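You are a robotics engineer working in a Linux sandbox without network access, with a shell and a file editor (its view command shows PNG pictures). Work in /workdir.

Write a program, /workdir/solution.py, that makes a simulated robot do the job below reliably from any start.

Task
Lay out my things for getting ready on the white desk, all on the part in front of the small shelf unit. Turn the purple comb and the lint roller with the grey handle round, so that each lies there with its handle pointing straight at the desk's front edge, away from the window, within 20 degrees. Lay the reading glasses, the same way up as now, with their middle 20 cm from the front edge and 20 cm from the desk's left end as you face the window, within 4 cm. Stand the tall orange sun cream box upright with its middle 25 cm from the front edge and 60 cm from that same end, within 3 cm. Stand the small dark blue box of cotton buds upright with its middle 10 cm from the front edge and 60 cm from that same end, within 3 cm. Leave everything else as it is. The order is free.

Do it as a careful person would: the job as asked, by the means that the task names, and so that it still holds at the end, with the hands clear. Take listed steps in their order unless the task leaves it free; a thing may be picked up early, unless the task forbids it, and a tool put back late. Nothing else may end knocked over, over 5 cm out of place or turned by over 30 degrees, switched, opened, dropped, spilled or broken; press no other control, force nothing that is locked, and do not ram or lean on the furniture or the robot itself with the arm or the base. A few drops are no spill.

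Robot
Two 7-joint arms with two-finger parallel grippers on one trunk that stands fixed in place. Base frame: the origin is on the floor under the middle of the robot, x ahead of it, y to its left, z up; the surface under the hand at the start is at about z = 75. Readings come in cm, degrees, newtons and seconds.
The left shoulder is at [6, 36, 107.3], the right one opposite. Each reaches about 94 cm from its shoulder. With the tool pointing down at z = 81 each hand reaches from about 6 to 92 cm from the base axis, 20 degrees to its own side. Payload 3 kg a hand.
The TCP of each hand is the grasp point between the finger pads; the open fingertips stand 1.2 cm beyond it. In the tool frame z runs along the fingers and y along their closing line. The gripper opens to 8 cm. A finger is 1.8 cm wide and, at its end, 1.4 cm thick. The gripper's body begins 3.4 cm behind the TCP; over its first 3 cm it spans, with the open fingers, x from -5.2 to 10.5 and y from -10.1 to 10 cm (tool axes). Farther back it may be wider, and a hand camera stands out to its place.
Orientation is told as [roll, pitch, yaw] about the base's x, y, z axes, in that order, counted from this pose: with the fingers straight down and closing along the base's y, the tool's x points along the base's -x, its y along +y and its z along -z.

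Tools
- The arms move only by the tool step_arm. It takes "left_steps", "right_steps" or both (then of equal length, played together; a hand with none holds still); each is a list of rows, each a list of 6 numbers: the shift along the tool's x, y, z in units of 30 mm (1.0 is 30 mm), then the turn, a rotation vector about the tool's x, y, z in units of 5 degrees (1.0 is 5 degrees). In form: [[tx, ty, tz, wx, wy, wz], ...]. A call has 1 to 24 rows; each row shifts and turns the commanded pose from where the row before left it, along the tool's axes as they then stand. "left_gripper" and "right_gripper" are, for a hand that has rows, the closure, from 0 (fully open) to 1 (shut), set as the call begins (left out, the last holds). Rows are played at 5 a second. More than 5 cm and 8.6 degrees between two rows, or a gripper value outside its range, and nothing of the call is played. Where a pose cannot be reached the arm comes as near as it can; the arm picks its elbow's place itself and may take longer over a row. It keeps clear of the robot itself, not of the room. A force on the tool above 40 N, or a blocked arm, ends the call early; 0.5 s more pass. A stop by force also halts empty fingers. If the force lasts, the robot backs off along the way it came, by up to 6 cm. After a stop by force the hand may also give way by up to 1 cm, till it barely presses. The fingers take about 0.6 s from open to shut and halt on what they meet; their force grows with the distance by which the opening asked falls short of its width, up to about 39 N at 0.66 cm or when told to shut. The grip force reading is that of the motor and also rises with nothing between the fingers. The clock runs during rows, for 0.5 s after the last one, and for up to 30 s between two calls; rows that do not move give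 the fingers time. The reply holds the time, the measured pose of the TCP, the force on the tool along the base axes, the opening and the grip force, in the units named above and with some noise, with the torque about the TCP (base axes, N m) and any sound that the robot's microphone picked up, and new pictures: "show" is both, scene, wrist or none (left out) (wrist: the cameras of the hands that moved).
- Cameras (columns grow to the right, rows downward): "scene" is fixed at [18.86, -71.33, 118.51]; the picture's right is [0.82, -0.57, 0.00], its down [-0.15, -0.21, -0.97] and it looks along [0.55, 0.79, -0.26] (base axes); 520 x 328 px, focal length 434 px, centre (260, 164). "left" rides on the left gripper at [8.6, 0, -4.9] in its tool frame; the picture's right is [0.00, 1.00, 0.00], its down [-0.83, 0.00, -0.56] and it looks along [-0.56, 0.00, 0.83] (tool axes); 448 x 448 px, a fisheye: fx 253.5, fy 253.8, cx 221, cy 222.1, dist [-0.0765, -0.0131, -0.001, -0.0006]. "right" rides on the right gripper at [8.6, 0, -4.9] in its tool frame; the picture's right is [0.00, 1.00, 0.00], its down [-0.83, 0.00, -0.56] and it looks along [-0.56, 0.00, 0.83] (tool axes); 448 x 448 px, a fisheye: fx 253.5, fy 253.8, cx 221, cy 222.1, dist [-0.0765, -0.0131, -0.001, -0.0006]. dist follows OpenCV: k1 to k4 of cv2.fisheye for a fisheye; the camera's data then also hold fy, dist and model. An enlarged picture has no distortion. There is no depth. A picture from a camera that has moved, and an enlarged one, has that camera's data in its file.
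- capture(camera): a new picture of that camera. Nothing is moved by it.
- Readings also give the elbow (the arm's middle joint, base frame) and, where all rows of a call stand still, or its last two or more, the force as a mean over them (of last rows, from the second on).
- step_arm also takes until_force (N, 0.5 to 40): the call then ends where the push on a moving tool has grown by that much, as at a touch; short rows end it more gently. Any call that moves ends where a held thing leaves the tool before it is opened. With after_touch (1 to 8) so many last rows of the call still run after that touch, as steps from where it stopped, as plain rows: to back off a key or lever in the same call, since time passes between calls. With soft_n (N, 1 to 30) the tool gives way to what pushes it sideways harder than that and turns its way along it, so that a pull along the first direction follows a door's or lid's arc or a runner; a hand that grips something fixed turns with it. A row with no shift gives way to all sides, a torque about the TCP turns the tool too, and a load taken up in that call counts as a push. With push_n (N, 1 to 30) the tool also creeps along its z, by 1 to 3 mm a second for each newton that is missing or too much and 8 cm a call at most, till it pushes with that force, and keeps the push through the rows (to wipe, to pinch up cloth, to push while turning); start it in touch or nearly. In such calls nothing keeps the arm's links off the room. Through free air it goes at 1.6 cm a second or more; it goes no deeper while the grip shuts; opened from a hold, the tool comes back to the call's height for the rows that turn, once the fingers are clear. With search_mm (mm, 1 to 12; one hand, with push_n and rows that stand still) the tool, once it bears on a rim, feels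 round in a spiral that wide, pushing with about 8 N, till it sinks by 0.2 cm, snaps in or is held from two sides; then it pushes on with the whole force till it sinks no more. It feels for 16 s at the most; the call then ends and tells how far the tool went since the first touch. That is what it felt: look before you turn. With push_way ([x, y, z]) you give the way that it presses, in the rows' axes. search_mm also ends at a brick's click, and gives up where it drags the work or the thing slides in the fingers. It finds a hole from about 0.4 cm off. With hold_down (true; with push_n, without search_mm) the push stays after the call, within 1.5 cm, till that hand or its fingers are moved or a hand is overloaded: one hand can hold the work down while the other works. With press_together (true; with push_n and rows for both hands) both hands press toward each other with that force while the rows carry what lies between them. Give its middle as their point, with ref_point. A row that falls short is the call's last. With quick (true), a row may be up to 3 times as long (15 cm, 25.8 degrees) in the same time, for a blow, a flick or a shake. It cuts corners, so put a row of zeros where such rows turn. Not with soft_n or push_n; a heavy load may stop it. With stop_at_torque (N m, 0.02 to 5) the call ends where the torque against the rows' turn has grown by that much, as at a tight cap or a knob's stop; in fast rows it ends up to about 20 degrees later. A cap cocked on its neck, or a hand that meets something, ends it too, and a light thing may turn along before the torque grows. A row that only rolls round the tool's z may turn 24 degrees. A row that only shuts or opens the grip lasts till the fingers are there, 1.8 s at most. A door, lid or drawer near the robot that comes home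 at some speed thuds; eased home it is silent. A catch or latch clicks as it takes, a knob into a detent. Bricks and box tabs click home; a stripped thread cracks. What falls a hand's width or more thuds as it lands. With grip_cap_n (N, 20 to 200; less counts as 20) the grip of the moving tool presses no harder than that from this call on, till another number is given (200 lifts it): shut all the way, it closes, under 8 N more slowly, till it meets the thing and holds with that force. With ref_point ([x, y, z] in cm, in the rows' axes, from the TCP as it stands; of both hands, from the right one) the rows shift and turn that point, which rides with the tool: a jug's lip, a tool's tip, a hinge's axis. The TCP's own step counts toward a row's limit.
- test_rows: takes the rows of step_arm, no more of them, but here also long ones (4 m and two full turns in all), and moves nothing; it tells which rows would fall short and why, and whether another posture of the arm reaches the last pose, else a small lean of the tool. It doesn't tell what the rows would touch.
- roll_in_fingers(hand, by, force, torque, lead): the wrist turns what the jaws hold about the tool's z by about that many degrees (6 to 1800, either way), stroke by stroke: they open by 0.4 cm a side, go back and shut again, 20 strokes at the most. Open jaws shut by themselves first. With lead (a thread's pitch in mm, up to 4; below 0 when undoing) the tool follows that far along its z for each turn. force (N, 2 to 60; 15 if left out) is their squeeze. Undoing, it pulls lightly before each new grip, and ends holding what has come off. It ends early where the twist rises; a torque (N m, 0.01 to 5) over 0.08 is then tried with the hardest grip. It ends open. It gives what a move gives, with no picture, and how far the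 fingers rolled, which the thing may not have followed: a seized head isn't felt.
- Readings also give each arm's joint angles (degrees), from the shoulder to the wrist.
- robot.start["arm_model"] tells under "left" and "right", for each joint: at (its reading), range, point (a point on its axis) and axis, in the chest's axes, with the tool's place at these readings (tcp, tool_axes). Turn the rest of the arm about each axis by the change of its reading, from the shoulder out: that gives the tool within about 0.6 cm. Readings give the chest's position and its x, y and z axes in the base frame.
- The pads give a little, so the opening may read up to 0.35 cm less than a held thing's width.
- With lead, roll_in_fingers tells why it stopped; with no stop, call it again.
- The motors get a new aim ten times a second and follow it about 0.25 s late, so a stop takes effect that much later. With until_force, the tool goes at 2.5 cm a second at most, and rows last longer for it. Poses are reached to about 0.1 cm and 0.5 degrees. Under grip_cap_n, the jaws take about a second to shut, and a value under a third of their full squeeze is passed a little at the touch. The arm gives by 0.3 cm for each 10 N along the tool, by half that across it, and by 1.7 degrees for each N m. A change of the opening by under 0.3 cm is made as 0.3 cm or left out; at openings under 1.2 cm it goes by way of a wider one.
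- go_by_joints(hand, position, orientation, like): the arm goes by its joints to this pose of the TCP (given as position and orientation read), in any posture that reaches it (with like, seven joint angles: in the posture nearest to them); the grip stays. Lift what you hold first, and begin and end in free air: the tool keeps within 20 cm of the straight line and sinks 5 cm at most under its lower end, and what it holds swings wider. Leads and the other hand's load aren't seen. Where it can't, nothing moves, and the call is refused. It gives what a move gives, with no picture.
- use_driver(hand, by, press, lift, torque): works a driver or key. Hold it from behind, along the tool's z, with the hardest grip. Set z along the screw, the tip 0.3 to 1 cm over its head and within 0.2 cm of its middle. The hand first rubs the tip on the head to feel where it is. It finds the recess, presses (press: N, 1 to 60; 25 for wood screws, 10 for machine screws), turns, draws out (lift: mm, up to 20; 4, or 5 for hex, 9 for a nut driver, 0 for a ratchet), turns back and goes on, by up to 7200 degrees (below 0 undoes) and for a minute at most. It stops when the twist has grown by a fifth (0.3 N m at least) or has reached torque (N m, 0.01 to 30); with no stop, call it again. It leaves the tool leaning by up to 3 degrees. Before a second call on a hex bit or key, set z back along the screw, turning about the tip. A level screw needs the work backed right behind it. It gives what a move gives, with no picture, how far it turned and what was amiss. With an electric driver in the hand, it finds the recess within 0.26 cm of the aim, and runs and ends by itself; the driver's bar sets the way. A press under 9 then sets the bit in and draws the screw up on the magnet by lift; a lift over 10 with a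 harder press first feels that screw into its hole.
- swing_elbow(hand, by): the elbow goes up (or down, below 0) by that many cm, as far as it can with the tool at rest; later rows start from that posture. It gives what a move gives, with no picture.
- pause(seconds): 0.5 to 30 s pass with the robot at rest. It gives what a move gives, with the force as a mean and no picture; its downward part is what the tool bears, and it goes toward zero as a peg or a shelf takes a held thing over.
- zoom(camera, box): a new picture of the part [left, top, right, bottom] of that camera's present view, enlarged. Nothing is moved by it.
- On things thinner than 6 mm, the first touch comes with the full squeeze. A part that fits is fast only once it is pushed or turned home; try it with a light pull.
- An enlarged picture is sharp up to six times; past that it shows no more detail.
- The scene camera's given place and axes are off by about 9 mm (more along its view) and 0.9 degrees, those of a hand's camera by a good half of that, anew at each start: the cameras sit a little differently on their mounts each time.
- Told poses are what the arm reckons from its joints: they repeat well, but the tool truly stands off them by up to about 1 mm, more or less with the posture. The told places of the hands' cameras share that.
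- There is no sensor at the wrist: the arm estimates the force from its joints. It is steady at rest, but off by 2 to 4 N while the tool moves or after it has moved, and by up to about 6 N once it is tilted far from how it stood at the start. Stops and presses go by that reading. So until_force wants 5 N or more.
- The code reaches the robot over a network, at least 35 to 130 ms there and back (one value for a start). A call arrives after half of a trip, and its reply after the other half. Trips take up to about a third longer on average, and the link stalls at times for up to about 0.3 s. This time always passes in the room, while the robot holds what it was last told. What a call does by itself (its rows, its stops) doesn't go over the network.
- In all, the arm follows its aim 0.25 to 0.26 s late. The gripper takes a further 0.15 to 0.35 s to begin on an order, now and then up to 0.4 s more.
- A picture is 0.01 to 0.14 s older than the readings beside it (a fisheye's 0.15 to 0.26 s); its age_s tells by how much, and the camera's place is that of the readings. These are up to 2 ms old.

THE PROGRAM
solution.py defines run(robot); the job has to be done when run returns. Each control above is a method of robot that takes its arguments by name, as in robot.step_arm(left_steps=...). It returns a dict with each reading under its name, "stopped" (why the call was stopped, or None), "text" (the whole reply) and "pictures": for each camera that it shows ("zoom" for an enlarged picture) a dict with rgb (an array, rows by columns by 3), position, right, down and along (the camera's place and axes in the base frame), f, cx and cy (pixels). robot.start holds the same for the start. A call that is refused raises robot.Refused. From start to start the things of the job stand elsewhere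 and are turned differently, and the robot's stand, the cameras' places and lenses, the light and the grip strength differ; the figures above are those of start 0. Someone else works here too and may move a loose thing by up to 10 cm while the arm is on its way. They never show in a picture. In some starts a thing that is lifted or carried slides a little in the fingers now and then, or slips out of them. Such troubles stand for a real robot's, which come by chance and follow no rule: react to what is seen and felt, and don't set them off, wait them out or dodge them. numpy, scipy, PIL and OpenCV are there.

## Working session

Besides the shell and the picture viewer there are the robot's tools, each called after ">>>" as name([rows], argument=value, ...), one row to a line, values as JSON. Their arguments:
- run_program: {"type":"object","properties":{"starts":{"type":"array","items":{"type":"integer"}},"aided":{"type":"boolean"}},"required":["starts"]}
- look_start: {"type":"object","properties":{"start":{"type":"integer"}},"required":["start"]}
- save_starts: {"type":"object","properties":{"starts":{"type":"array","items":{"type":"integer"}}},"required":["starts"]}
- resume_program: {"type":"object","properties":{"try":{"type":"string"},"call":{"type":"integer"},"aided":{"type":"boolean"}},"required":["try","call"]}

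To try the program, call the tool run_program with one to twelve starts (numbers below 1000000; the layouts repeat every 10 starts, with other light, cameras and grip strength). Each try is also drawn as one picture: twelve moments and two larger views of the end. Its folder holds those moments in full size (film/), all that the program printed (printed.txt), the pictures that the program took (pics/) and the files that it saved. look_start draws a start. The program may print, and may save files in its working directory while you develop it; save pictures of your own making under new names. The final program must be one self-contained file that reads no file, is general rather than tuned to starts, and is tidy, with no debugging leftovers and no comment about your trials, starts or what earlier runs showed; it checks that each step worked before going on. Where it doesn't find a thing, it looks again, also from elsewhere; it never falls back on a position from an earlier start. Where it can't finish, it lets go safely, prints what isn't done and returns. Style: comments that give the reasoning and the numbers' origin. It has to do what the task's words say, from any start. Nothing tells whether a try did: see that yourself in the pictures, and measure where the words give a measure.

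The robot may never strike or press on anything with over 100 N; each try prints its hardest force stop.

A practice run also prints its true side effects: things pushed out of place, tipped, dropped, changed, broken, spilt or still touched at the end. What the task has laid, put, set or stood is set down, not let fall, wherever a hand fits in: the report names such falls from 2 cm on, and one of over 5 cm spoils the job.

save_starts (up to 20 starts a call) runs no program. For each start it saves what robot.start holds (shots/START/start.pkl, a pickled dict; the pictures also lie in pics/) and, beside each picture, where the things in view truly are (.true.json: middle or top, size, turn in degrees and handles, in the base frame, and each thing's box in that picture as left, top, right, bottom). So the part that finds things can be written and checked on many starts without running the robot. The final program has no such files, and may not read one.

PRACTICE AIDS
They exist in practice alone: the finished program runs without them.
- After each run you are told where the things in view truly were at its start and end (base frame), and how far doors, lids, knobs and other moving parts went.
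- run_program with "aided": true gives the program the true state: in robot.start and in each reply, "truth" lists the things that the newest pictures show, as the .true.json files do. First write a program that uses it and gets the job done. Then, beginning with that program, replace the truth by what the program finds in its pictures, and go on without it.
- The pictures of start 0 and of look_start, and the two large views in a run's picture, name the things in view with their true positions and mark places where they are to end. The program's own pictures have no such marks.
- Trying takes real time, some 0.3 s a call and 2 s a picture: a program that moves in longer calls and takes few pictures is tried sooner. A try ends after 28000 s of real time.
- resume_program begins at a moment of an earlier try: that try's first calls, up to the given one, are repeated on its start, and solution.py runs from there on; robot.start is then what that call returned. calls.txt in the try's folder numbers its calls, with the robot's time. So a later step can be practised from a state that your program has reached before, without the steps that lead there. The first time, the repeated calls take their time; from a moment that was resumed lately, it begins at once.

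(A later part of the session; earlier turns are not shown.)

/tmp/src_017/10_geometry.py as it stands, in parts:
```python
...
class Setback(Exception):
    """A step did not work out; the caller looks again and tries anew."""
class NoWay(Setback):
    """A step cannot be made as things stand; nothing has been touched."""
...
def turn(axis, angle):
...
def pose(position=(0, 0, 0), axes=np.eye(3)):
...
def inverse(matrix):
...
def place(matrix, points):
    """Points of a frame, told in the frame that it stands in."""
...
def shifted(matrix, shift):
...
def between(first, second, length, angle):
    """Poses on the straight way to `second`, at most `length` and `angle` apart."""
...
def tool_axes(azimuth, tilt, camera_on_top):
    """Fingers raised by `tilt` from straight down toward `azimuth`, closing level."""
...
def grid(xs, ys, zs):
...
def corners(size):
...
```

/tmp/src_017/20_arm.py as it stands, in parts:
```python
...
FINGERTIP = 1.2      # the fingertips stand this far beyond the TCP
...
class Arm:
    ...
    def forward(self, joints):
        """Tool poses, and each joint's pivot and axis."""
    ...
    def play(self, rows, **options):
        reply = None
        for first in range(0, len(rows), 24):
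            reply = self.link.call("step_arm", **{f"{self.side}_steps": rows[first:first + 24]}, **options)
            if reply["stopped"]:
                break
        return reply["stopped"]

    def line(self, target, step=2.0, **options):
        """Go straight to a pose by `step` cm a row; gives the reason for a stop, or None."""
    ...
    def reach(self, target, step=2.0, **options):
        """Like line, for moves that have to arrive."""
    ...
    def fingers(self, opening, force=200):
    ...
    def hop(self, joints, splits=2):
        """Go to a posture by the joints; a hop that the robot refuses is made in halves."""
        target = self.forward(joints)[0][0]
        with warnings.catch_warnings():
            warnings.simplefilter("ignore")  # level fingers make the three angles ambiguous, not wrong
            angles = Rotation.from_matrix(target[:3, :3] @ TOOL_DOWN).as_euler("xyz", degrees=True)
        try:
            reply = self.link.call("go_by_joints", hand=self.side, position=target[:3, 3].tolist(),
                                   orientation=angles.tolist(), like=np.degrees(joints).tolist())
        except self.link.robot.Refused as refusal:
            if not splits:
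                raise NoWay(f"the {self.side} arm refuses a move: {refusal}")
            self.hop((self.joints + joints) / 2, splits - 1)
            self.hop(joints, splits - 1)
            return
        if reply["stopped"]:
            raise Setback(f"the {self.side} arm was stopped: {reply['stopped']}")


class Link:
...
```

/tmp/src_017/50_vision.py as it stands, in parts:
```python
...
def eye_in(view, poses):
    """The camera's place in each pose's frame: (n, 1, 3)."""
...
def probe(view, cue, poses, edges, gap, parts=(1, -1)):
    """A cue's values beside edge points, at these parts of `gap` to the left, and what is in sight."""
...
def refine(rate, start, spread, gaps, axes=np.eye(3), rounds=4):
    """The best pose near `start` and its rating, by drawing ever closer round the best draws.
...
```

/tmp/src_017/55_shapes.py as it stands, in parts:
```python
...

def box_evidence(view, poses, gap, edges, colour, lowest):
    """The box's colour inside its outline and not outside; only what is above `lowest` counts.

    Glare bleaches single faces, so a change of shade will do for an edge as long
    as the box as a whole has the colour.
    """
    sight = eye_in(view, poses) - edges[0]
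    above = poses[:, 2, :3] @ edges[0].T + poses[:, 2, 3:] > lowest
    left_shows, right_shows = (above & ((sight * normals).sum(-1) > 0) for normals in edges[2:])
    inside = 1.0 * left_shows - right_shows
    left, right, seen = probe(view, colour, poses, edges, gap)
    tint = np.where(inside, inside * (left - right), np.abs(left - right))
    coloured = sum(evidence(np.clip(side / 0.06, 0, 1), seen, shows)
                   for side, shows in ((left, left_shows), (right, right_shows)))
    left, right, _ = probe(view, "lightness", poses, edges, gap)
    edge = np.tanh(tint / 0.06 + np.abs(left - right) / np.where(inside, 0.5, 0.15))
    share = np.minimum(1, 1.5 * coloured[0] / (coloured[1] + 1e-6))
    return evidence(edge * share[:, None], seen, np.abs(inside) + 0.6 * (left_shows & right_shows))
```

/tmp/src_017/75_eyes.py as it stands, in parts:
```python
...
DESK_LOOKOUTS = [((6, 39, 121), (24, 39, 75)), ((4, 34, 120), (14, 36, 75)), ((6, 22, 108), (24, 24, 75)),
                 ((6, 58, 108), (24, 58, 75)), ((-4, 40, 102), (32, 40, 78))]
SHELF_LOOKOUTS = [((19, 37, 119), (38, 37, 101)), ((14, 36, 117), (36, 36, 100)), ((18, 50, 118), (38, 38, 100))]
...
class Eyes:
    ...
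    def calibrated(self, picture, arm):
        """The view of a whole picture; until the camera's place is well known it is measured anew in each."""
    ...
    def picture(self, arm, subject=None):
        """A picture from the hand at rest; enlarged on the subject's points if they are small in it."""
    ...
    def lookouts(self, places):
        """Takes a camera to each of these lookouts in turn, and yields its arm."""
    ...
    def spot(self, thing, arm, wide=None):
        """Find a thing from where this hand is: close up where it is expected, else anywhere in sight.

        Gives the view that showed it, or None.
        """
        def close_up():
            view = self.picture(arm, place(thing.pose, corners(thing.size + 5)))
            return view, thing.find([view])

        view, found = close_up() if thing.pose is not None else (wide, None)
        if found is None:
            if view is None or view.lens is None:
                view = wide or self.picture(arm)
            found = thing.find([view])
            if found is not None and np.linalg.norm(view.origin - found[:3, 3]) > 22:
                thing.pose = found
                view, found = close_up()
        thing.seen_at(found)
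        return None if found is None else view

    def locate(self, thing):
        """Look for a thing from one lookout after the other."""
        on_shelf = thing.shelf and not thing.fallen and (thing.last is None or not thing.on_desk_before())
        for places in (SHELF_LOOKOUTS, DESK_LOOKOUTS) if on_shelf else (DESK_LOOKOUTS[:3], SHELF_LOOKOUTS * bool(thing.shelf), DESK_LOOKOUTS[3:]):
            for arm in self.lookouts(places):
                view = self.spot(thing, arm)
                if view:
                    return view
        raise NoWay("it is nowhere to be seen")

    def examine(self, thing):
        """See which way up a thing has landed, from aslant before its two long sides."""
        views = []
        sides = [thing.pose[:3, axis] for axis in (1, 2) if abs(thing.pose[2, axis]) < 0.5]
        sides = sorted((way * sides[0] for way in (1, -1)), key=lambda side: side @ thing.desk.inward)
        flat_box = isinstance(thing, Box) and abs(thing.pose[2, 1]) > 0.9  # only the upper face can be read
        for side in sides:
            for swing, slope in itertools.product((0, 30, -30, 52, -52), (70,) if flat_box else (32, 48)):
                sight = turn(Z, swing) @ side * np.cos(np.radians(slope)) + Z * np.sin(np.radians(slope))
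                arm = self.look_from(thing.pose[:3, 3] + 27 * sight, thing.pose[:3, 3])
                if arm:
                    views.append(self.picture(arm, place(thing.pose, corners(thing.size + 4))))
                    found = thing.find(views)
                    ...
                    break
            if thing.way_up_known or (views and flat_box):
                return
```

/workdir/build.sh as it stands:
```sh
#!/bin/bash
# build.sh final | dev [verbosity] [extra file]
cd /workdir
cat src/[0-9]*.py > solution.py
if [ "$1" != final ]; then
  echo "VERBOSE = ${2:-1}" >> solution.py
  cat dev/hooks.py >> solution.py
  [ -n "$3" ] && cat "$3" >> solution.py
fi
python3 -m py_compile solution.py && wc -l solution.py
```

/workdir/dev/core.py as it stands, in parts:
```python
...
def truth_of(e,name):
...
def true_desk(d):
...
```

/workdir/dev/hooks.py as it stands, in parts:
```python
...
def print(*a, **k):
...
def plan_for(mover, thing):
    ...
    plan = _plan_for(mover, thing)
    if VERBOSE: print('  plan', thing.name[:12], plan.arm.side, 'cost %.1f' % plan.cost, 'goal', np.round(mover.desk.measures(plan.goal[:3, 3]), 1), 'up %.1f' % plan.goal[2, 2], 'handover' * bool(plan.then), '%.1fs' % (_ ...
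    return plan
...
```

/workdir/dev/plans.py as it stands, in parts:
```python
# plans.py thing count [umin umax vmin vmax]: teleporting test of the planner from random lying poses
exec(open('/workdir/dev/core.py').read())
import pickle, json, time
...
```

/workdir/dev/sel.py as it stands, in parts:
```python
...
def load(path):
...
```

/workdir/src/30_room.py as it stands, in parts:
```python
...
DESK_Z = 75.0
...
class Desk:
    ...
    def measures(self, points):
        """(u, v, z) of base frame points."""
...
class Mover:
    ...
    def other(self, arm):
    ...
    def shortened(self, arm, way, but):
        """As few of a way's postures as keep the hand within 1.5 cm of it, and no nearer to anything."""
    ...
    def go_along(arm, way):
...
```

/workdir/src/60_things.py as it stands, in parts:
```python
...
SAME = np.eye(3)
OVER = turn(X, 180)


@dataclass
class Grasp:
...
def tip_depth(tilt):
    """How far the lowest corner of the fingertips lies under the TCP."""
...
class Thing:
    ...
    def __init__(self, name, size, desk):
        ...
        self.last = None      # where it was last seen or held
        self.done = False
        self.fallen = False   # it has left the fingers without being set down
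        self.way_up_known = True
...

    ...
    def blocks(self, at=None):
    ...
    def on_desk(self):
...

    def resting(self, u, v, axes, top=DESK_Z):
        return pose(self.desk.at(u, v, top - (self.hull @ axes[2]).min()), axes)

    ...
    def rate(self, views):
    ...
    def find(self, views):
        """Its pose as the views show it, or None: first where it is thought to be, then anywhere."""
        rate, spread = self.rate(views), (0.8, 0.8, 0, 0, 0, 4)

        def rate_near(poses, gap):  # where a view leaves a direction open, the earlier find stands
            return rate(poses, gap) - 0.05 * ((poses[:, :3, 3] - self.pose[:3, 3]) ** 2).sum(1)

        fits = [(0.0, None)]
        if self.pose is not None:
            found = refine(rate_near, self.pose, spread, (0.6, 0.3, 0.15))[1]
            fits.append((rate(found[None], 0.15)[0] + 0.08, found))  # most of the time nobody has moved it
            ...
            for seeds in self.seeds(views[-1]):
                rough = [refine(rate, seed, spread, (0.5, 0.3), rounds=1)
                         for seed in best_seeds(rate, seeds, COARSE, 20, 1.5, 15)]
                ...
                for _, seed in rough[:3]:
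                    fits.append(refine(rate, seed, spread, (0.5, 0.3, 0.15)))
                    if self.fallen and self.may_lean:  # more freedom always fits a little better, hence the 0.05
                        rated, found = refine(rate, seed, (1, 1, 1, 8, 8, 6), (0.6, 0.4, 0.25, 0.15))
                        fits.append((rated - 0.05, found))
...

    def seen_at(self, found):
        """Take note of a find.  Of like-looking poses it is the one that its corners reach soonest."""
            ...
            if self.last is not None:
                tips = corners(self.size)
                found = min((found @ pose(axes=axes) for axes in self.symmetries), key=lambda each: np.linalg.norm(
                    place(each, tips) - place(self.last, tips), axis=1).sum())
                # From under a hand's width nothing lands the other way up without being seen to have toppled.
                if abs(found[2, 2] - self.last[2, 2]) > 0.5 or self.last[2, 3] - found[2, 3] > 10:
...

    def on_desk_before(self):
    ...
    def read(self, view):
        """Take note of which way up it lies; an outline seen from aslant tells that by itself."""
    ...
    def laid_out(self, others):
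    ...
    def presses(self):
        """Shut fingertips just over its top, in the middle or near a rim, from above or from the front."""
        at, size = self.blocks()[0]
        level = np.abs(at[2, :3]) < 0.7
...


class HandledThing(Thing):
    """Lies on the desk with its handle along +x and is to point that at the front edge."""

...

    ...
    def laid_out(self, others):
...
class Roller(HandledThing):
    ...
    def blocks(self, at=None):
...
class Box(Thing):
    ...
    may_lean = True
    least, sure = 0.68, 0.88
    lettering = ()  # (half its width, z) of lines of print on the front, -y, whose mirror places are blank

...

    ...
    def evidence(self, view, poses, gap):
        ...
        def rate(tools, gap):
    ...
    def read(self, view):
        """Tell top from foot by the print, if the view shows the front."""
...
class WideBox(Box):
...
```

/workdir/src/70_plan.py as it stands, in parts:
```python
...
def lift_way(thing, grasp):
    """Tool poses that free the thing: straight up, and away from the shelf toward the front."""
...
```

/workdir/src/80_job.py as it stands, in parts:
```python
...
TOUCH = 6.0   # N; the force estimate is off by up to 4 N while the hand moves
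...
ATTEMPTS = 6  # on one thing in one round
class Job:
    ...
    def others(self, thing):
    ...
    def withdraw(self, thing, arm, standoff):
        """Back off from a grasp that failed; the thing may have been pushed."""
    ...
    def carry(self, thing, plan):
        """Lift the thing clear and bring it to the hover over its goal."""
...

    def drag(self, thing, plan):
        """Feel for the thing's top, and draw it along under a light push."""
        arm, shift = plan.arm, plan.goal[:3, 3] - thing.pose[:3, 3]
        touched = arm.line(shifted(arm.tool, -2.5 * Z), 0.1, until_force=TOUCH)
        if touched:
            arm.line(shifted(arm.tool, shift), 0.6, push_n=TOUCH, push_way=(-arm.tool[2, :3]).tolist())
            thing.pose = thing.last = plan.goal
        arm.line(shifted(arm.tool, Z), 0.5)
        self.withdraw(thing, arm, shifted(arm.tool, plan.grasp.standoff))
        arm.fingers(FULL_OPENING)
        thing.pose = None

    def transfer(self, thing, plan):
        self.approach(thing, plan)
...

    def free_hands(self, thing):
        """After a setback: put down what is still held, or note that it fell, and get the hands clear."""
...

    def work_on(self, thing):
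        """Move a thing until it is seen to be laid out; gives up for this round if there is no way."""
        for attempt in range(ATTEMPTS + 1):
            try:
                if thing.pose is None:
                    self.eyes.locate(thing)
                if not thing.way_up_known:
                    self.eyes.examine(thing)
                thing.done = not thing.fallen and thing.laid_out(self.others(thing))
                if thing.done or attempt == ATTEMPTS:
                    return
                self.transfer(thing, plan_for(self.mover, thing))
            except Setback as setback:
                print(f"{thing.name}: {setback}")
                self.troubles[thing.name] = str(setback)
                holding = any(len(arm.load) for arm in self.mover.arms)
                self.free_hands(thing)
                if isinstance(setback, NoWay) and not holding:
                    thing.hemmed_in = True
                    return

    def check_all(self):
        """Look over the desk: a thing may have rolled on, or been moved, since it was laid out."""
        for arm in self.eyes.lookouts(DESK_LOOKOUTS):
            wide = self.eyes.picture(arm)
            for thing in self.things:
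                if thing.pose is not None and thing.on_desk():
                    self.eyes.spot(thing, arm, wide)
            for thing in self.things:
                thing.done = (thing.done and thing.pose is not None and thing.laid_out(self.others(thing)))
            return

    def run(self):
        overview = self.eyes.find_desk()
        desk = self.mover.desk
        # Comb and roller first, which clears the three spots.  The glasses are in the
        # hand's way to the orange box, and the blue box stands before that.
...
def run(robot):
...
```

```bash
cd /workdir && python3 - <<'E'
def rep(a,b,count=1):
    global s
    assert s.count(a)>=1,a
    s=s.replace(a,b,count)
p='src/60_things.py'; s=open(p).read()
a=s.index("        at, size = self.blocks()[0]"); b=s.index("class HandledThing")
s=s[:a]+'''        spots = []
        for at, size in self.blocks():
            inside = (np.abs(at[2, :3]) < 0.7) * np.floor(np.divide(size, 2) - 1.1).clip(0)
            top = place(at, corners(size))[:, 2].max()
            spots += [(*spot[:2], top) for spot in place(at, np.unique(grid(*[(-1, 0, 1)] * 3) * inside, axis=0))]
        options = []
        for spot, tilt, swing, flipped in itertools.product(spots, (0, 20, 38), (0, 35, -35, 70, -70), (0, 1)):
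            axes = tool_axes(self.desk.azimuth + swing, tilt, flipped)
            tool = pose(spot + (0.6 + tip_depth(tilt)) * Z - FINGERTIP * axes[:, 2] * (1, 1, 0), axes)
            cost = np.linalg.norm((spot - self.pose[:3, 3])[:2]) + tilt / 12 + abs(swing) / 35
            options.append(Grasp(inverse(self.pose) @ tool, 0.0, 0.0, 3 * Z - 8 * axes[:, 2], cost))
        return options


'''+s[b:]
rep('''OVER = turn(X, 180)
''','''OVER = turn(X, 180)
# How far a first guess may be off along and about the base's axes: for a thing on a level top, and for any other.
ON_A_TOP, ANY_WAY = (0.8, 0.8, 0, 0, 0, 4), (1, 1, 1, 8, 8, 6)
''')
rep('''        rate, spread = self.rate(views), (0.8, 0.8, 0, 0, 0, 4)
''','''        rate = self.rate(views)
''')
rep('refine(rate_near, self.pose, spread, (0.6, 0.3, 0.15))','refine(rate_near, self.pose, ANY_WAY if self.leans() else ON_A_TOP, (0.6, 0.3, 0.15))')
rep('refine(rate, seed, spread, (0.5, 0.3), rounds=1)','refine(rate, seed, ON_A_TOP, (0.5, 0.3), rounds=1)')
rep('refine(rate, seed, spread, (0.5, 0.3, 0.15))','refine(rate, seed, ON_A_TOP, (0.5, 0.3, 0.15))')
rep('refine(rate, seed, (1, 1, 1, 8, 8, 6), ','refine(rate, seed, ANY_WAY, ')
rep('''    def resting(self, u, v, axes, top=DESK_Z):''','''    def leans(self):
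        """Whether it rests on something other than the desk or its place on the shelf."""
        feet = np.sort(place(self.pose, self.hull)[:, 2])[:4]
        return self.may_lean and not any(np.allclose(feet, top, atol=0.01) for top in (DESK_Z, self.shelf[2]))

    def resting(self, u, v, axes, top=DESK_Z):''')
rep('''        self.done = False
''','''        self.view = None      # that showed it there
        self.done = False
''')
open(p,'w').write(s)

p='src/75_eyes.py'; s=open(p).read()
rep('''        thing.seen_at(found)
        return None if found is None else view
''','''        thing.seen_at(found)
        thing.view = view
        return found is not None
''')
rep('''        """Find a thing from where this hand is: close up where it is expected, else anywhere in sight.

        Gives the view that showed it, or None.
        """''','''        """Whether a thing is found from where this hand is: close up where it is expected, else anywhere."""''')
a=s.index("        on_shelf = thing.shelf and not"); b=s.index("    def examine")
s=s[:a]+'''        places = DESK_LOOKOUTS
        if thing.shelf:
            fell_or_moved = thing.fallen or (thing.last is not None and thing.on_desk_before())
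            before = 3 if fell_or_moved else 0
            places = places[:before] + SHELF_LOOKOUTS + places[before:]
        if not any(self.spot(thing, arm) for arm in self.lookouts(places)):
            raise NoWay("it is nowhere to be seen")

'''+s[b:]
rep('''        views = []
        sides''','''        views = [thing.view]
        sides''')
rep('''            if thing.way_up_known or (views and flat_box):''','''            if thing.way_up_known or (views[1:] and flat_box):''')
open(p,'w').write(s)

p='src/20_arm.py'; s=open(p).read()
a=s.index("        except self.link.robot.Refused as refusal:"); b=s.index('        if reply["stopped"]:\n            raise Setback(f"the {self.side} arm was')
s=s[:a]+'''        except self.link.robot.Refused as refusal:
            if splits:
                self.hop((self.joints + joints) / 2, splits - 1)
                self.hop(joints, splits - 1)
            elif np.abs(joints - self.joints).max() < np.radians(25):  # so short that a straight line is the same
                self.reach(target, until_force=14)
            else:
                raise NoWay(f"the {self.side} arm refuses a move: {refusal}")
            return
'''+s[b:]
open(p,'w').write(s)

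p='src/80_job.py'; s=open(p).read()
a=s.index("    def drag(self"); b=s.index("    def transfer(")
s=s[:a]+'''    def drag(self, thing, plan):
        """Feel for the thing's top, and draw it along under a light push."""
        arm, shift = plan.arm, plan.goal[:3, 3] - thing.pose[:3, 3]
        if arm.line(shifted(arm.tool, -2.5 * Z), 0.1, until_force=TOUCH):
            arm.line(shifted(arm.tool, shift), 0.6, push_n=TOUCH, push_way=(-arm.tool[2, :3]).tolist())
            thing.pose = thing.last = plan.goal
        arm.line(shifted(arm.tool, Z), 0.5)
        self.withdraw(thing, arm, shifted(arm.tool, plan.grasp.standoff))

'''+s[b:]
a=s.index("    def work_on("); b=s.index("    def run(self)")
s=s[:a]+'''    def work_on(self, thing):
        """Move a thing until it is seen to be laid out; gives up for this round if there is no way."""
        for attempt in range(ATTEMPTS + 1):
            plan = None
            try:
                if thing.pose is None:
                    if thing.fallen:  # it may have knocked others
                        self.check_all()
                    self.eyes.locate(thing)
                if not thing.way_up_known:
                    self.eyes.examine(thing)
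                thing.done = not thing.fallen and thing.laid_out(self.others(thing))
                if thing.done or attempt == ATTEMPTS:
                    return
                plan = plan_for(self.mover, thing)
                self.transfer(thing, plan)
            except Setback as setback:
                print(f"{thing.name}: {setback}")
                self.troubles[thing.name] = str(setback)
                self.free_hands(thing)
                if plan:
                    thing.failed_grasps.append((plan.arm.side, plan.grasp.held))
                elif isinstance(setback, NoWay):
                    return

    def check_all(self):
        """Look over the desk: a thing may have rolled on, or been moved, since it was last seen."""
        for arm in itertools.islice(self.eyes.lookouts(DESK_LOOKOUTS), 1):
            wide = self.eyes.picture(arm)
            for thing in self.things:
                if thing.pose is not None and (thing.on_desk() or thing.fallen):
                    self.eyes.spot(thing, arm, wide)
            for thing in self.things:
                thing.done = thing.done and thing.pose is not None and thing.laid_out(self.others(thing))

'''+s[b:]
open(p,'w').write(s)

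open('dev/drop.py','w').write('''
# ---- drop test: lets things fall once on their way
import zlib as _zlib
_DROPPED = set()
_carry = Job.carry
DROP_THINGS = ('blue', 'oran')
def _dropping(self, thing, plan):
    if thing.name in _DROPPED or thing.name[:4] not in DROP_THINGS:
        return _carry(self, thing, plan)
    _DROPPED.add(thing.name)
    rng = np.random.default_rng(_zlib.crc32(self.eyes.start_pictures['left']['rgb'].tobytes() + thing.name.encode()))
    arm = plan.arm
    first, *rest = lift_way(thing, plan.grasp)
    thing.pose = None
    lift = between(arm.tool, first, 0.7, 6)
    back = between(first, rest[0], 2, 6) if rest else []
    on = list(arm.forward(np.array(plan.carry))[0])
    way = lift + back + on
    phase = rng.choice(3, p=(0.25, 0.5, 0.25)) if back else 2
    k = (rng.integers(len(lift) // 2, len(lift)), len(lift) + rng.integers(0, max(1, len(back))), len(lift) + len(back) + rng.integers(0, len(on)))[phase]
    arm.reach(way[min(k, len(lift) - 1)], 0.7, until_force=14)
    if k >= len(lift) and back: arm.reach(way[min(k, len(lift) + len(back) - 1)])
    j = k - len(lift) - len(back)
    if j > 0: self.mover.go_along(arm, self.mover.shortened(arm, plan.carry[:j], thing))
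    ahead = way[min(k + (3, 3, 2)[phase], len(way) - 1)]
    arm.line(ahead, (0.7, 2, 3)[phase], **{arm.side + '_gripper': float(np.clip(1 - (arm.opening + 1.5) / 8, 0, 1))})
    arm.play([[0.0] * 6] * 2)
    arm.fingers(0)
    raise Setback('TEST DROP phase %d %d/%d from %s' % (phase, k, len(way), np.round(self.mover.desk.measures(arm.tool[:3, 3]))))
Job.carry = _dropping
''')
E
sed -i "s/'handover' \* bool(plan.then),/'handover' * bool(plan.then) + 'DRAG' * bool(plan.drags), 'tilt %.0f w %.1f' % (np.degrees(np.arccos(np.clip(-plan.grasp.tool(thing.pose)[2, 2], -1, 1))), plan.grasp.width),/" dev/hooks.py
timeout 250 python3 dev/plans.py roller 8 4 28 32 60 | cut -c1-150
cat > /tmp/t.py <<'E'
exec(open('/workdir/dev/core.py').read())
import time
d=load('/workdir/runs/016_start50'); V=calibrated(d); desk=true_desk(d)
es=[e for e in d['log'] if (e['thing'] or '').startswith(('blue','oran'))][4:11]
for e in es:
    th=WideBox(desk); th.fallen=True; v=V(e); t0=time.time(); f=th.find([v]); t=truth_of(e,th.name)
    print(e['stack'][1:3], None if f is None else ('%.2f'%th.rate([v])(f[None],0.15)[0], f[:3,3]-t['centre'], 'tilt %.0f'%np.degrees(np.arccos(abs(f[2,2]))), t['tilt']), '%.1fs'%(time.time()-t0))
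E
python3 /tmp/t.py
```

```text
7 False (23,37 z+ 82) NoWay 0.2s
ok 0.99 moves 1.09 time 0.2 max 0.6
['spot', 'locate'] ('0.96', array([-1.15,  0.41,  0.7 ]), 'tilt 30', 14) 5.3s
['close_up', 'spot'] ('0.96', array([ 0.95,  0.01, -0.8 ]), 'tilt 30', 14) 2.9s
['examine', 'work_on'] ('1.00', array([ 0.82, -1.36, -4.96]), 'tilt 73', 14) 3.0s
['spot', 'locate'] ('0.98', array([-0.5 ,  0.26,  0.02]), 'tilt 14', 14) 3.9s
['close_up', 'spot'] ('1.00', array([-0.28,  0.28, -0.2 ]), 'tilt 14', 14) 2.9s
['close_up', 'spot'] ('0.98', array([ 0.3 , -0.06, -0.8 ]), 'tilt 15', 14) 2.8s
['close_up', 'spot'] ('1.00', array([-1.95,  3.65, -4.23]), 'tilt 81', 14) 5.9s
```

```bash
cd /workdir && cat dev/bench.py && for t in blue orange; do python3 dev/bench.py $t 016 expected 2>&1 | tail -4; done; python3 - <<'E'
def rep(a,b,count=1):
    global s
    assert s.count(a)>=1,a
    s=s.replace(a,b,count)
p='src/55_shapes.py'; s=open(p).read()
a=s.index("def box_evidence")
s=s[:a]+'''def box_evidence(view, poses, gap, edges, colour, lowest):
    """The box's colour inside its outline and not outside; what is under `lowest` is taken as hidden.

    Glare bleaches single faces, so a change of shade will do for an edge as long
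    as the box as a whole has the colour.
    """
    sight = eye_in(view, poses) - edges[0]
    above = poses[:, 2, :3] @ edges[0].T + poses[:, 2, 3:] > lowest
    left_shows, right_shows = ((sight * normals).sum(-1) > 0 for normals in edges[2:])
    inside = 1.0 * left_shows - right_shows
    left, right, seen = probe(view, colour, poses, edges, gap)
    seen = seen & above
    tint = np.where(inside, inside * (left - right), np.abs(left - right))
    coloured = sum(evidence(np.clip(side / 0.06, 0, 1), seen, shows)
                   for side, shows in ((left, left_shows), (right, right_shows)))
    left, right, _ = probe(view, "lightness", poses, edges, gap)
    edge = np.tanh(tint / 0.06 + np.abs(left - right) / np.where(inside, 0.5, 0.15))
    share = np.minimum(1, 1.5 * coloured[0] / (coloured[1] + 1e-6))
    weights = np.abs(inside) + 0.6 * (left_shows & right_shows)
    # Being hidden in the tray is to be expected, and counts only a little against a fit.
    return evidence(edge * share[:, None], seen, weights * np.where(above, 1, 0.3))


'''
open(p,'w').write(s)
E
cat >> /tmp/t.py <<'E'
for pair in ((0,1),(1,2),(1,4),(2,5),(2,6)):
    th=WideBox(desk); th.fallen=True; v=[V(es[i]) for i in pair]; t0=time.time(); f=th.find(v)
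    print(pair, None if f is None else ('%.2f'%th.rate(v)(f[None],0.15)[0], f[:3,3]-t['centre'], 'tilt %.0f'%np.degrees(np.arccos(abs(f[2,2]))), t['tilt']), '%.1fs'%(time.time()-t0))
E
python3 /tmp/t.py;  for t in blue orange; do python3 dev/bench.py $t 016 expected 2>&1 | tail -4; done
```

```text
# bench.py thing RUNS [global|expected] [max n]
exec(open('/workdir/dev/core.py').read())
import time
MAKE=dict(roller=Roller,comb=Comb,glasses=Glasses,blue=WideBox,orange=TallBox)
def cases(name,pat):
    for p in runs(pat):
        d=load(p); V=calibrated(d); desk=true_desk(d)
        for i,e in enumerate(d['log']):
            if e['side']=='scene' or not e['truth']: continue
            th=MAKE[name](desk); t=truth_of(e,th.name)
            if t is None or t.get('tilt',0)>3: continue
            old=p.split('/')[-1]<'012'
            if old and (e['state'][e['side']+'_grip_width']<3 or e['state'][e['side']+'_position'][2]<t['centre'][2]+8 or e['thing'] not in (None,th.name)): continue
            if not old and (e['thing'] not in (None,th.name) or not ('spot' in e['stack'] or 'find_desk' in e['stack'])): continue
            T=true_pose(e,th.name); v=V(e)
            if 'find_desk' in e['stack'] and name not in('roller','comb'): continue
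            yield p[-8:],i,e,th,T,v
if __name__=='__main__':
    name,pat,mode=sys.argv[1:4]; rng=np.random.default_rng(0); rows=[]; t0=time.time()
    for p,i,e,th,T,v in cases(name,pat):
        where=next((f for f in e['stack'] if f in('approach','locate','set_down','check_all','withdraw','find_desk','examine')),'other')
        if mode=='expected': th.pose=nudged(T,rng.normal(size=(1,6))*(0.3,0.3,0,0,0,1.5))[0]
        th.least=0
        f=th.find([v]); r=th.rate([v])
        if f is None: print(p,i,where,'None'); continue
        err=place(inverse(T),f[:3,3]); ang=wrap(heading(f[:3,0])-heading(T[:3,0]))
        if len(th.symmetries)>1: ang=(ang+90)%180-90
        rr=r(f[None],0.15)[0]; bad=np.linalg.norm(err)>1 or abs(ang)>8 or f[2,2]<0.9 and name=='glasses'
        rows.append((where,rr,*err[:2],ang,bad))
        if bad: print(p,i,where,'BAD %.2f'%rr,err,'%.0f'%ang,'up %.1f'%f[2,2],'true %.2f'%refine(r,T,(.3,.3,0,0,0,2),(.3,.15))[0],'vis %.2f'%v.sees(place(T,corners(th.size))).mean())
    for w in sorted({r[0] for r in rows}):
        a=np.array([r[1:] for r in rows if r[0]==w and not r[-1]],float)
        if len(a): print(name,mode,w,len(a),'rating min %.2f med %.2f'%(a[:,0].min(),np.median(a[:,0])),'mean',a[:,1:4].mean(0),'sd',a[:,1:4].std(0))
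    print('%.1f s each'%((time.time()-t0)/len(rows)))
blue expected check_all 9 rating min 0.91 med 0.92 mean [-0.04 -0.03  1.53] sd [0.18 0.27 0.49]
blue expected locate 22 rating min 0.96 med 0.98 mean [-0.04 -0.12 -0.55] sd [0.13 0.12 0.99]
blue expected set_down 9 rating min 0.96 med 0.98 mean [ 0.    0.16 -0.13] sd [0.07 0.09 0.41]
0.2 s each
orange expected check_all 13 rating min 0.95 med 0.98 mean [-0.19 -0.18  1.34] sd [0.22 0.23 1.32]
orange expected locate 19 rating min 0.83 med 0.93 mean [ 0.09 -0.05 -0.83] sd [0.14 0.09 1.4 ]
orange expected set_down 10 rating min 0.75 med 0.90 mean [-0.03  0.13  0.72] sd [0.13 0.1  0.86]
0.2 s each
['spot', 'locate'] ('0.96', array([-1.15,  0.41,  0.7 ]), 'tilt 30', 14) 5.4s
['close_up', 'spot'] ('1.00', array([-0.5 ,  0.28,  0.29]), 'tilt 33', 14) 3.1s
['examine', 'work_on'] ('0.97', array([-0.59,  0.22, -0.06]), 'tilt 16', 14) 3.0s
['spot', 'locate'] ('0.95', array([-0.46,  0.22, -0.01]), 'tilt 14', 14) 4.0s
['close_up', 'spot'] ('0.97', array([-0.48,  0.25, -0.08]), 'tilt 15', 14) 2.9s
['close_up', 'spot'] ('0.95', array([ 0.3 , -0.06, -0.8 ]), 'tilt 15', 14) 2.7s
['close_up', 'spot'] ('0.93', array([ 1.02, -0.05, -0.8 ]), 'tilt 0', 14) 5.8s
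(0, 1) ('0.98', array([-0.62,  0.33,  0.36]), 'tilt 33', 14) 6.7s
(1, 2) ('0.97', array([-0.24,  0.19, -0.16]), 'tilt 12', 14) 5.7s
(1, 4) ('0.97', array([-0.4 ,  0.21, -0.12]), 'tilt 15', 14) 5.5s
(2, 5) ('0.97', array([ 0.11,  0.05, -0.29]), 'tilt 15', 14) 5.2s
(2, 6) ('0.95', array([ 0.15,  0.13, -0.23]), 'tilt 15', 14) 9.7s
blue expected check_all 9 rating min 0.91 med 0.92 mean [-0.04 -0.03  1.53] sd [0.18 0.27 0.49]
blue expected locate 22 rating min 0.88 med 0.91 mean [-0.04 -0.11 -1.11] sd [0.12 0.11 1.45]
blue expected set_down 9 rating min 0.96 med 0.98 mean [ 0.    0.16 -0.13] sd [0.07 0.09 0.41]
0.2 s each
orange expected check_all 13 rating min 0.95 med 0.98 mean [-0.19 -0.18  1.34] sd [0.22 0.23 1.32]
orange expected locate 20 rating min 0.74 med 0.89 mean [ 0.07 -0.02 -1.06] sd [0.15 0.2  1.5 ]
orange expected set_down 10 rating min 0.75 med 0.90 mean [-0.03  0.13  0.72] sd [0.13 0.1  0.86]
0.2 s each
```

```bash
cd /workdir && python3 - <<'E'
def rep(a,b,count=1):
    global s
    assert s.count(a)>=1,a
    s=s.replace(a,b,count)
p='src/60_things.py'; s=open(p).read()
rep('''            return rate(poses, gap) - 0.05 * ((poses[:, :3, 3] - self.pose[:3, 3]) ** 2).sum(1)
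''','''            return rate(poses, gap) - 0.05 * self.displacement(poses, self.pose) ** 2
''')
rep('''                tips = corners(self.size)
                found = min((found @ pose(axes=axes) for axes in self.symmetries), key=lambda each: np.linalg.norm(
                    place(each, tips) - place(self.last, tips), axis=1).sum())
''','''                alike = np.array([found @ pose(axes=axes) for axes in self.symmetries])
                found = alike[np.argmin(self.displacement(alike, self.last))]
''')
rep('''    def leans(self):''','''    def displacement(self, poses, start):
        """For each of the poses, how far its corners are on average from where they were at `start`."""
        tips = np.column_stack([corners(self.size), np.ones(8)])
        return np.linalg.norm((poses - start) @ tips.T, axis=1).mean(1)

    def leans(self):''')
rep("least, sure = 0.68, 0.88","least, sure = 0.65, 0.85")
open(p,'w').write(s)
p='src/80_job.py'; s=open(p).read()
rep('''                if thing.pose is None:
                    if thing.fallen:  # it may have knocked others
                        self.check_all()
                    self.eyes.locate(thing)
                if not thing.way_up_known:
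''','''                lost = thing.pose is None
                if lost and thing.fallen:  # it may have knocked others
                    self.check_all()
                if lost:
                    self.eyes.locate(thing)
                if not thing.way_up_known or (lost and thing.leans()):
''')
open(p,'w').write(s)
E
./build.sh dev 1 dev/drop.py
```

```text
2154 solution.py
```

>>> run_program(starts=[55,56,57,58,59,61], aided=true)

```text
start 55: the program ran to its end; ended at 345 s after 230 calls; force stops 0; side effects: none; picture: runs/018_start55/film.png
truly, at the start (base frame, cm): purple comb middle [66.0, 2.1, 75.2], turned 25.0 degrees; window desk top top [68.5, -5.0, 75.0], turned -90.0 degrees; lint roller middle [69.7, -15.7, 77.6], turned 122.0 degrees; reading glasses middle [85.2, 5.3, 103.9], turned -60.0 degrees; orange sun cream box middle [91.3, -7.7, 97.5], turned -90.0 degrees; blue cotton bud box middle [88.2, -8.6, 94.3], turned -90.0 degrees; green game counter middle [86.2, 22.2, 95.0], turned -128.0 degrees; purple game counter middle [86.7, 20.3, 94.3], turned -77.0 degrees; orange pencil middle [90.2, 29.7, 99.5], turned -90.0 degrees; blue ballpoint pen middle [89.8, 26.6, 97.4], turned -90.0 degrees; clear plastic cup middle [88.3, 20.9, 95.0], turned -90.0 degrees; white compact middle [87.4, 2.7, 102.1], turned -83.0 degrees; black ballpoint pen middle [89.7, 28.0, 96.8], turned -90.0 degrees; black ballpoint pen middle [91.4, 25.3, 97.9], turned -90.0 degrees; yellow game counter middle [87.3, 19.8, 91.9], turned -89.0 degrees; pink game counter middle [87.9, 22.3, 92.4], turned -83.0 degrees
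truly, at the end (base frame, cm): purple comb middle [67.8, 2.8, 75.2], turned -180.0 degrees; window desk top top [68.5, -5.0, 75.0], turned -90.0 degrees; lint roller middle [69.2, -37.6, 77.6], turned 1.0 degrees; reading glasses middle [71.8, 13.8, 76.4], turned -43.0 degrees; orange sun cream box middle [76.9, -26.0, 82.1], turned -89.0 degrees; blue cotton bud box middle [61.9, -26.5, 78.9], turned -90.0 degrees
truly, parts that move: brown hair clip jaw turns from 0 (shut) to 55 (open) degrees: -0 at the start, -0 to -0 on the way, -0 at the end; upper pink drawer slides from 0 (shut) to 90 (open) mm: 0 at the start, 0 to 0 on the way, 0 at the end; black hair clip jaw turns from 0 (shut) to 55 (open) degrees: -0 at the start, -0 to -0 on the way, -0 at the end; black hair clip jaw turns from 0 (shut) to 55 (open) degrees: -0 at the start, -0 to -0 on the way, -0 at the end; top centre organiser drawer slides from 0 (shut) to 85 (open) mm: 0 at the start, 0 to 0 on the way, 0 at the end; brown binder clip jaw turns from 0 (shut) to 35 (open) degrees: -0 at the start, -0 to -0 on the way, -0 at the end; black hair clip jaw turns from 0 (shut) to 55 (open) degrees: -0 at the start, -0 to -0 on the way, -0 at the end; middle right organiser drawer slides from 0 (shut) to 85 (open) mm: 0 at the start, 0 to 0 on the way, 0 at the end
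OK 1 deg (17,72), 0 deg (16,31), 0.2 cm, 0.5 cm, 0.1 cm {'blue box of cotton buds': 'TEST DROP phase 2 19/24 from [13. 56. 90', 'orange sun cream box': 'TEST DROP phase 1 20/28 from [ 25.  49. '} done [1, 1, 1, 1, 1]

start 56: the program ran to its end; ended at 434 s after 290 calls; force stops 0; side effects: none; picture: runs/018_start56/film.png
truly, at the start (base frame, cm): purple comb middle [62.0, 4.8, 75.2], turned 32.0 degrees; window desk top top [68.5, -5.0, 75.0], turned -90.0 degrees; lint roller middle [62.8, -9.8, 77.6], turned -147.0 degrees; reading glasses middle [85.2, 5.3, 103.9], turned -60.0 degrees; orange sun cream box middle [91.2, -7.7, 97.5], turned -90.0 degrees; blue cotton bud box middle [88.1, -8.6, 94.3], turned -90.0 degrees; nail polish cap middle [88.7, -15.3, 96.6], turned -90.0 degrees
truly, at the end (base frame, cm): purple comb middle [67.5, 2.6, 75.2], turned -180.0 degrees; window desk top top [68.5, -5.0, 75.0], turned -90.0 degrees; lint roller middle [68.8, -37.7, 77.6], turned 1.0 degrees; reading glasses middle [71.8, 13.6, 76.4], turned -41.0 degrees; orange sun cream box middle [76.6, -26.3, 82.1], turned 1.0 degrees; blue cotton bud box middle [89.8, -11.6, 94.3], turned -86.0 degrees
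truly, parts that move: brown hair clip jaw turns from 0 (shut) to 55 (open) degrees: -0 at the start, -0 to -0 on the way, -0 at the end; upper pink drawer slides from 0 (shut) to 90 (open) mm: 0 at the start, 0 to 0 on the way, 0 at the end; black hair clip jaw turns from 0 (shut) to 55 (open) degrees: -0 at the start, -0 to -0 on the way, -0 at the end; black hair clip jaw turns from 0 (shut) to 55 (open) degrees: -0 at the start, -0 to -0 on the way, -0 at the end; lower pink drawer slides from 0 (shut) to 90 (open) mm: 0 at the start, 0 to 0 on the way, 0 at the end; top left organiser drawer slides from 0 (shut) to 85 (open) mm: 0 at the start, 0 to 0 on the way, 0 at the end; top centre organiser drawer slides from 0 (shut) to 85 (open) mm: 0 at the start, 0 to 0 on the way, 0 at the end; middle left organiser drawer slides from 0 (shut) to 85 (open) mm: 0 at the start, 0 to 0 on the way, 0 at the end
FAILED 1 deg (17,72), 0 deg (16,31), 0.4 cm, 31.5 cm, 0.4 cm {'blue box of cotton buds': 'there is no way to take it and put it do', 'orange sun cream box': 'TEST DROP phase 1 16/28 from [ 27.  42. '} done [1, 1, 1, 0, 1]

start 57: the program ran to its end; ended at 585 s after 380 calls; force stops 0; side effects: sun cream was dropped, not set down; bud box was dropped, not set down; picture: runs/018_start57/film.png
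truly, at the start (base frame, cm): purple comb middle [60.0, 8.0, 75.2], turned 0.0 degrees; window desk top top [63.5, 0.0, 75.0], turned -90.0 degrees; lint roller middle [63.3, -3.7, 77.6], turned -48.0 degrees; reading glasses middle [80.2, 10.3, 103.9], turned -60.0 degrees; orange sun cream box middle [86.2, -2.7, 97.5], turned -90.0 degrees; blue cotton bud box middle [83.1, -3.6, 94.3], turned -90.0 degrees; white compact middle [82.5, 7.7, 102.1], turned -83.0 degrees; purple game counter middle [81.7, 25.3, 94.3], turned -77.0 degrees; orange pencil middle [85.2, 34.7, 99.5], turned -90.0 degrees; pink game counter middle [83.2, 24.0, 94.9], turned -82.0 degrees; blue ballpoint pen middle [84.8, 31.6, 97.4], turned -90.0 degrees; clear plastic cup middle [83.3, 25.8, 95.0], turned -90.0 degrees; black ballpoint pen middle [84.7, 33.0, 96.8], turned -90.0 degrees; black ballpoint pen middle [86.4, 30.3, 97.9], turned -90.0 degrees; pink game counter middle [83.0, 24.2, 93.2], turned -82.0 degrees; yellow game counter middle [82.3, 24.8, 91.9], turned -89.0 degrees
truly, at the end (base frame, cm): purple comb middle [62.7, 8.0, 75.2], turned -180.0 degrees; window desk top top [63.5, 0.0, 75.0], turned -90.0 degrees; lint roller middle [64.4, -32.5, 77.6], turned 1.0 degrees; reading glasses middle [66.6, 19.2, 76.4], turned -24.0 degrees; orange sun cream box middle [71.8, -20.8, 82.1], turned 91.0 degrees; blue cotton bud box middle [56.7, -21.0, 78.9], turned -89.0 degrees
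truly, parts that move: brown hair clip jaw turns from 0 (shut) to 55 (open) degrees: -0 at the start, -0 to -0 on the way, -0 at the end; upper pink drawer slides from 0 (shut) to 90 (open) mm: 0 at the start, 0 to 0 on the way, 0 at the end; black hair clip jaw turns from 0 (shut) to 55 (open) degrees: -0 at the start, -0 to -0 on the way, -0 at the end; black hair clip jaw turns from 0 (shut) to 55 (open) degrees: -0 at the start, -0 to -0 on the way, -0 at the end; lower pink drawer slides from 0 (shut) to 90 (open) mm: 0 at the start, 0 to 0 on the way, 0 at the end; top left organiser drawer slides from 0 (shut) to 85 (open) mm: 0 at the start, 0 to 0 on the way, 0 at the end; middle left organiser drawer slides from 0 (shut) to 85 (open) mm: 0 at the start, 0 to 0 on the way, 0 at the end; bottom left organiser drawer slides from 0 (shut) to 85 (open) mm: 0 at the start, 0 to 0 on the way, 0 at the end
OK 1 deg (18,72), 0 deg (16,31), 0.3 cm, 0.1 cm, 0.2 cm {'blue box of cotton buds': 'TEST DROP phase 1 15/24 from [18. 49. 97', 'orange sun cream box': 'the left hand fell short by 0.1 cm (stop'} done [1, 1, 1, 1, 1]

start 58: the program ran to its end; ended at 464 s after 288 calls; force stops 0; side effects: bud box was dropped, not set down; glasses was dropped, not set down; picture: runs/018_start58/film.png
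truly, at the start (base frame, cm): purple comb middle [55.5, 10.1, 75.2], turned 154.0 degrees; window desk top top [63.5, 0.0, 75.0], turned -90.0 degrees; lint roller middle [62.0, -6.0, 77.6], turned 180.0 degrees; reading glasses middle [80.2, 10.3, 103.9], turned -60.0 degrees; orange sun cream box middle [86.2, -2.7, 97.5], turned -90.0 degrees; blue cotton bud box middle [83.1, -3.6, 94.3], turned -90.0 degrees; white compact middle [82.5, 7.7, 102.1], turned -83.0 degrees; purple game counter middle [81.7, 25.3, 94.3], turned -77.0 degrees; orange pencil middle [85.2, 34.7, 99.5], turned -90.0 degrees; pink game counter middle [83.2, 24.0, 94.9], turned -82.0 degrees; blue ballpoint pen middle [84.8, 31.6, 97.4], turned -90.0 degrees; clear plastic cup middle [83.3, 25.8, 95.0], turned -90.0 degrees; black ballpoint pen middle [84.7, 33.0, 96.8], turned -90.0 degrees; black ballpoint pen middle [86.4, 30.3, 97.9], turned -90.0 degrees; pink game counter middle [84.8, 24.7, 95.2], turned -88.0 degrees; yellow game counter middle [82.3, 24.8, 91.9], turned -89.0 degrees
truly, at the end (base frame, cm): purple comb middle [62.7, 7.3, 75.2], turned -179.0 degrees; window desk top top [63.5, 0.0, 75.0], turned -90.0 degrees; lint roller middle [64.5, -33.2, 77.6], turned -1.0 degrees; reading glasses middle [66.5, 18.7, 76.4], turned -44.0 degrees; orange sun cream box middle [71.5, -21.6, 82.1], turned -91.0 degrees; blue cotton bud box middle [57.2, -21.7, 78.9], turned -92.0 degrees
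truly, parts that move: brown hair clip jaw turns from 0 (shut) to 55 (open) degrees: -0 at the start, -0 to -0 on the way, -0 at the end; black hair clip jaw turns from 0 (shut) to 55 (open) degrees: -0 at the start, -0 to -0 on the way, -0 at the end; upper pink drawer slides from 0 (shut) to 90 (open) mm: 0 at the start, 0 to 0 on the way, 0 at the end; black hair clip jaw turns from 0 (shut) to 55 (open) degrees: -0 at the start, -0 to -0 on the way, -0 at the end; brown binder clip jaw turns from 0 (shut) to 35 (open) degrees: -0 at the start, -0 to -0 on the way, -0 at the end; middle right organiser drawer slides from 0 (shut) to 85 (open) mm: 0 at the start, 0 to 0 on the way, 0 at the end; top right organiser drawer slides from 0 (shut) to 85 (open) mm: 0 at the start, 0 to 0 on the way, 0 at the end; black hair clip jaw turns from 0 (shut) to 55 (open) degrees: -0 at the start, -0 to -0 on the way, -0 at the end
OK -1 deg (18,72), 1 deg (16,32), 0.4 cm, 0.8 cm, 0.7 cm {'reading glasses': 'the left hand fell short by 5.2 cm (no s', 'blue box of cotton buds': 'TEST DROP phase 1 13/24 from [ 22.  45. ', 'orange sun cream box': 'it is not where it was'} done [1, 1, 1, 1, 1]

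start 59: the program ran to its end; ended at 477 s after 322 calls; force stops 0; side effects: none; picture: runs/018_start59/film.png
truly, at the start (base frame, cm): purple comb middle [62.2, 2.0, 75.2], turned 58.0 degrees; window desk top top [63.5, -5.0, 75.0], turned -90.0 degrees; lint roller middle [63.7, -12.4, 77.6], turned -176.0 degrees; reading glasses middle [80.2, 5.3, 103.9], turned -60.0 degrees; orange sun cream box middle [86.2, -7.7, 97.5], turned -90.0 degrees; blue cotton bud box middle [83.1, -8.6, 94.3], turned -90.0 degrees; white compact middle [82.4, 2.7, 102.1], turned -83.0 degrees; green game counter middle [81.2, 22.2, 95.0], turned -128.0 degrees; spotted pouch middle [90.6, 6.7, 103.8]; purple game counter middle [81.7, 20.3, 94.3], turned -77.0 degrees; pink game counter middle [83.2, 19.0, 94.9], turned -82.0 degrees; upper pink drawer middle [84.0, 4.0, 96.8], slid to 0.0 (shut 0.0, open 9.0); clear plastic cup middle [83.3, 20.8, 95.0], turned -90.0 degrees; pink game counter middle [84.8, 19.7, 95.2], turned -88.0 degrees; blue ballpoint pen middle [84.8, 26.6, 97.4], turned -90.0 degrees; pink mini chest middle [85.5, 4.0, 95.9], turned -90.0 degrees
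truly, at the end (base frame, cm): purple comb middle [62.8, 2.7, 75.2], turned 179.0 degrees; window desk top top [63.5, -5.0, 75.0], turned -90.0 degrees; lint roller middle [63.7, -38.0, 77.6], turned 0.0 degrees; reading glasses middle [67.0, 13.8, 76.4], turned -24.0 degrees; orange sun cream box middle [71.4, -26.4, 82.1], turned -110.0 degrees; blue cotton bud box middle [56.5, -26.1, 78.9], turned -66.0 degrees; pink eraser middle [84.5, -20.7, 84.2], turned -94.0 degrees; dark nail polish middle [83.7, -15.3, 93.2], turned -90.0 degrees; nail polish cap middle [83.7, -15.3, 96.6], turned -90.0 degrees; green eraser middle [84.5, -20.7, 80.3], turned -93.0 degrees; grey notebook middle [86.9, -32.3, 90.6], turned -90.0 degrees; pink tray middle [83.4, -11.3, 92.3], turned -90.0 degrees; black notebook middle [87.3, -32.7, 91.9], turned -89.0 degrees; green tape roll middle [84.5, -14.4, 84.3], turned -90.0 degrees; top right organiser drawer middle [87.0, -20.7, 84.3], slid to 0.0 (shut 0.0, open 8.5); cream notebook middle [87.7, -33.1, 93.1], turned -91.0 degrees
truly, parts that move: upper pink drawer slides from 0 (shut) to 90 (open) mm: 0 at the start, 0 to 0 on the way, 0 at the end; black hair clip jaw turns from 0 (shut) to 55 (open) degrees: -0 at the start, -0 to -0 on the way, -0 at the end; brown hair clip jaw turns from 0 (shut) to 55 (open) degrees: -0 at the start, -0 to -0 on the way, -0 at the end; black hair clip jaw turns from 0 (shut) to 55 (open) degrees: -0 at the start, -0 to -0 on the way, -0 at the end; black hair clip jaw turns from 0 (shut) to 55 (open) degrees: -0 at the start, -0 to -0 on the way, -0 at the end; bottom centre organiser drawer slides from 0 (shut) to 85 (open) mm: 0 at the start, 0 to 0 on the way, 0 at the end; middle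 centre organiser drawer slides from 0 (shut) to 85 (open) mm: 0 at the start, 0 to 0 on the way, 0 at the end; middle right organiser drawer slides from 0 (shut) to 85 (open) mm: 0 at the start, 0 to 0 on the way, 0 at the end
OK 0 deg (17,72), -1 deg (16,31), 0.3 cm, 0.3 cm, 0.6 cm {'blue box of cotton buds': 'no free way back for the left arm', 'orange sun cream box': 'it is not where it was'} done [1, 1, 1, 1, 1]

start 61: the program ran to its end; ended at 382 s after 255 calls; force stops 0; side effects: none; picture: runs/018_start61/film.png
truly, at the start (base frame, cm): purple comb middle [45.8, 54.4, 75.2], turned -96.0 degrees; window desk top top [52.0, 52.0, 75.0], turned -45.0 degrees; lint roller middle [55.2, 46.7, 77.6], turned -135.0 degrees; reading glasses middle [56.5, 71.1, 103.9], turned -15.0 degrees; orange sun cream box middle [70.0, 66.1, 97.5], turned -45.0 degrees; blue cotton bud box middle [68.4, 63.3, 94.3], turned -45.0 degrees; white compact middle [59.9, 70.8, 102.1], turned -38.0 degrees
truly, at the end (base frame, cm): purple comb middle [45.5, 57.6, 75.2], turned -135.0 degrees; window desk top top [52.0, 52.0, 75.0], turned -45.0 degrees; lint roller middle [75.3, 30.3, 77.6], turned 46.0 degrees; reading glasses middle [40.6, 68.5, 76.4], turned 45.0 degrees; orange sun cream box middle [72.6, 43.5, 82.1], turned -43.0 degrees; blue cotton bud box middle [62.0, 33.0, 78.9], turned -46.0 degrees; white compact middle [59.9, 70.8, 102.1], turned -38.0 degrees
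truly, parts that move: brown hair clip jaw turns from 0 (shut) to 55 (open) degrees: -0 at the start, -0 to -0 on the way, -0 at the end; upper pink drawer slides from 0 (shut) to 90 (open) mm: 0 at the start, 0 to 0 on the way, 0 at the end; black hair clip jaw turns from 0 (shut) to 55 (open) degrees: -0 at the start, -0 to -0 on the way, -0 at the end; black hair clip jaw turns from 0 (shut) to 55 (open) degrees: -0 at the start, -0 to -0 on the way, -0 at the end; middle right organiser drawer slides from 0 (shut) to 85 (open) mm: 0 at the start, 0 to 0 on the way, 0 at the end; black hair clip jaw turns from 0 (shut) to 55 (open) degrees: -0 at the start, -0 to -0 on the way, -0 at the end; top right organiser drawer slides from 0 (shut) to 85 (open) mm: 0 at the start, 0 to 0 on the way, 0 at the end; bottom right organiser drawer slides from 0 (shut) to 85 (open) mm: 0 at the start, 0 to 0 on the way, 0 at the end
OK 1 deg (18,71), 0 deg (16,30), 0.8 cm, 0.6 cm, 0.5 cm {'lint roller': 'the left arm was stopped: stopped (left ', 'blue box of cotton buds': 'TEST DROP phase 1 10/24 from [ 28.  43. ', 'orange sun cream box': 'TEST DROP phase 2 21/27 from [ 25.  52. '} done [1, 1, 1, 1, 1]
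```

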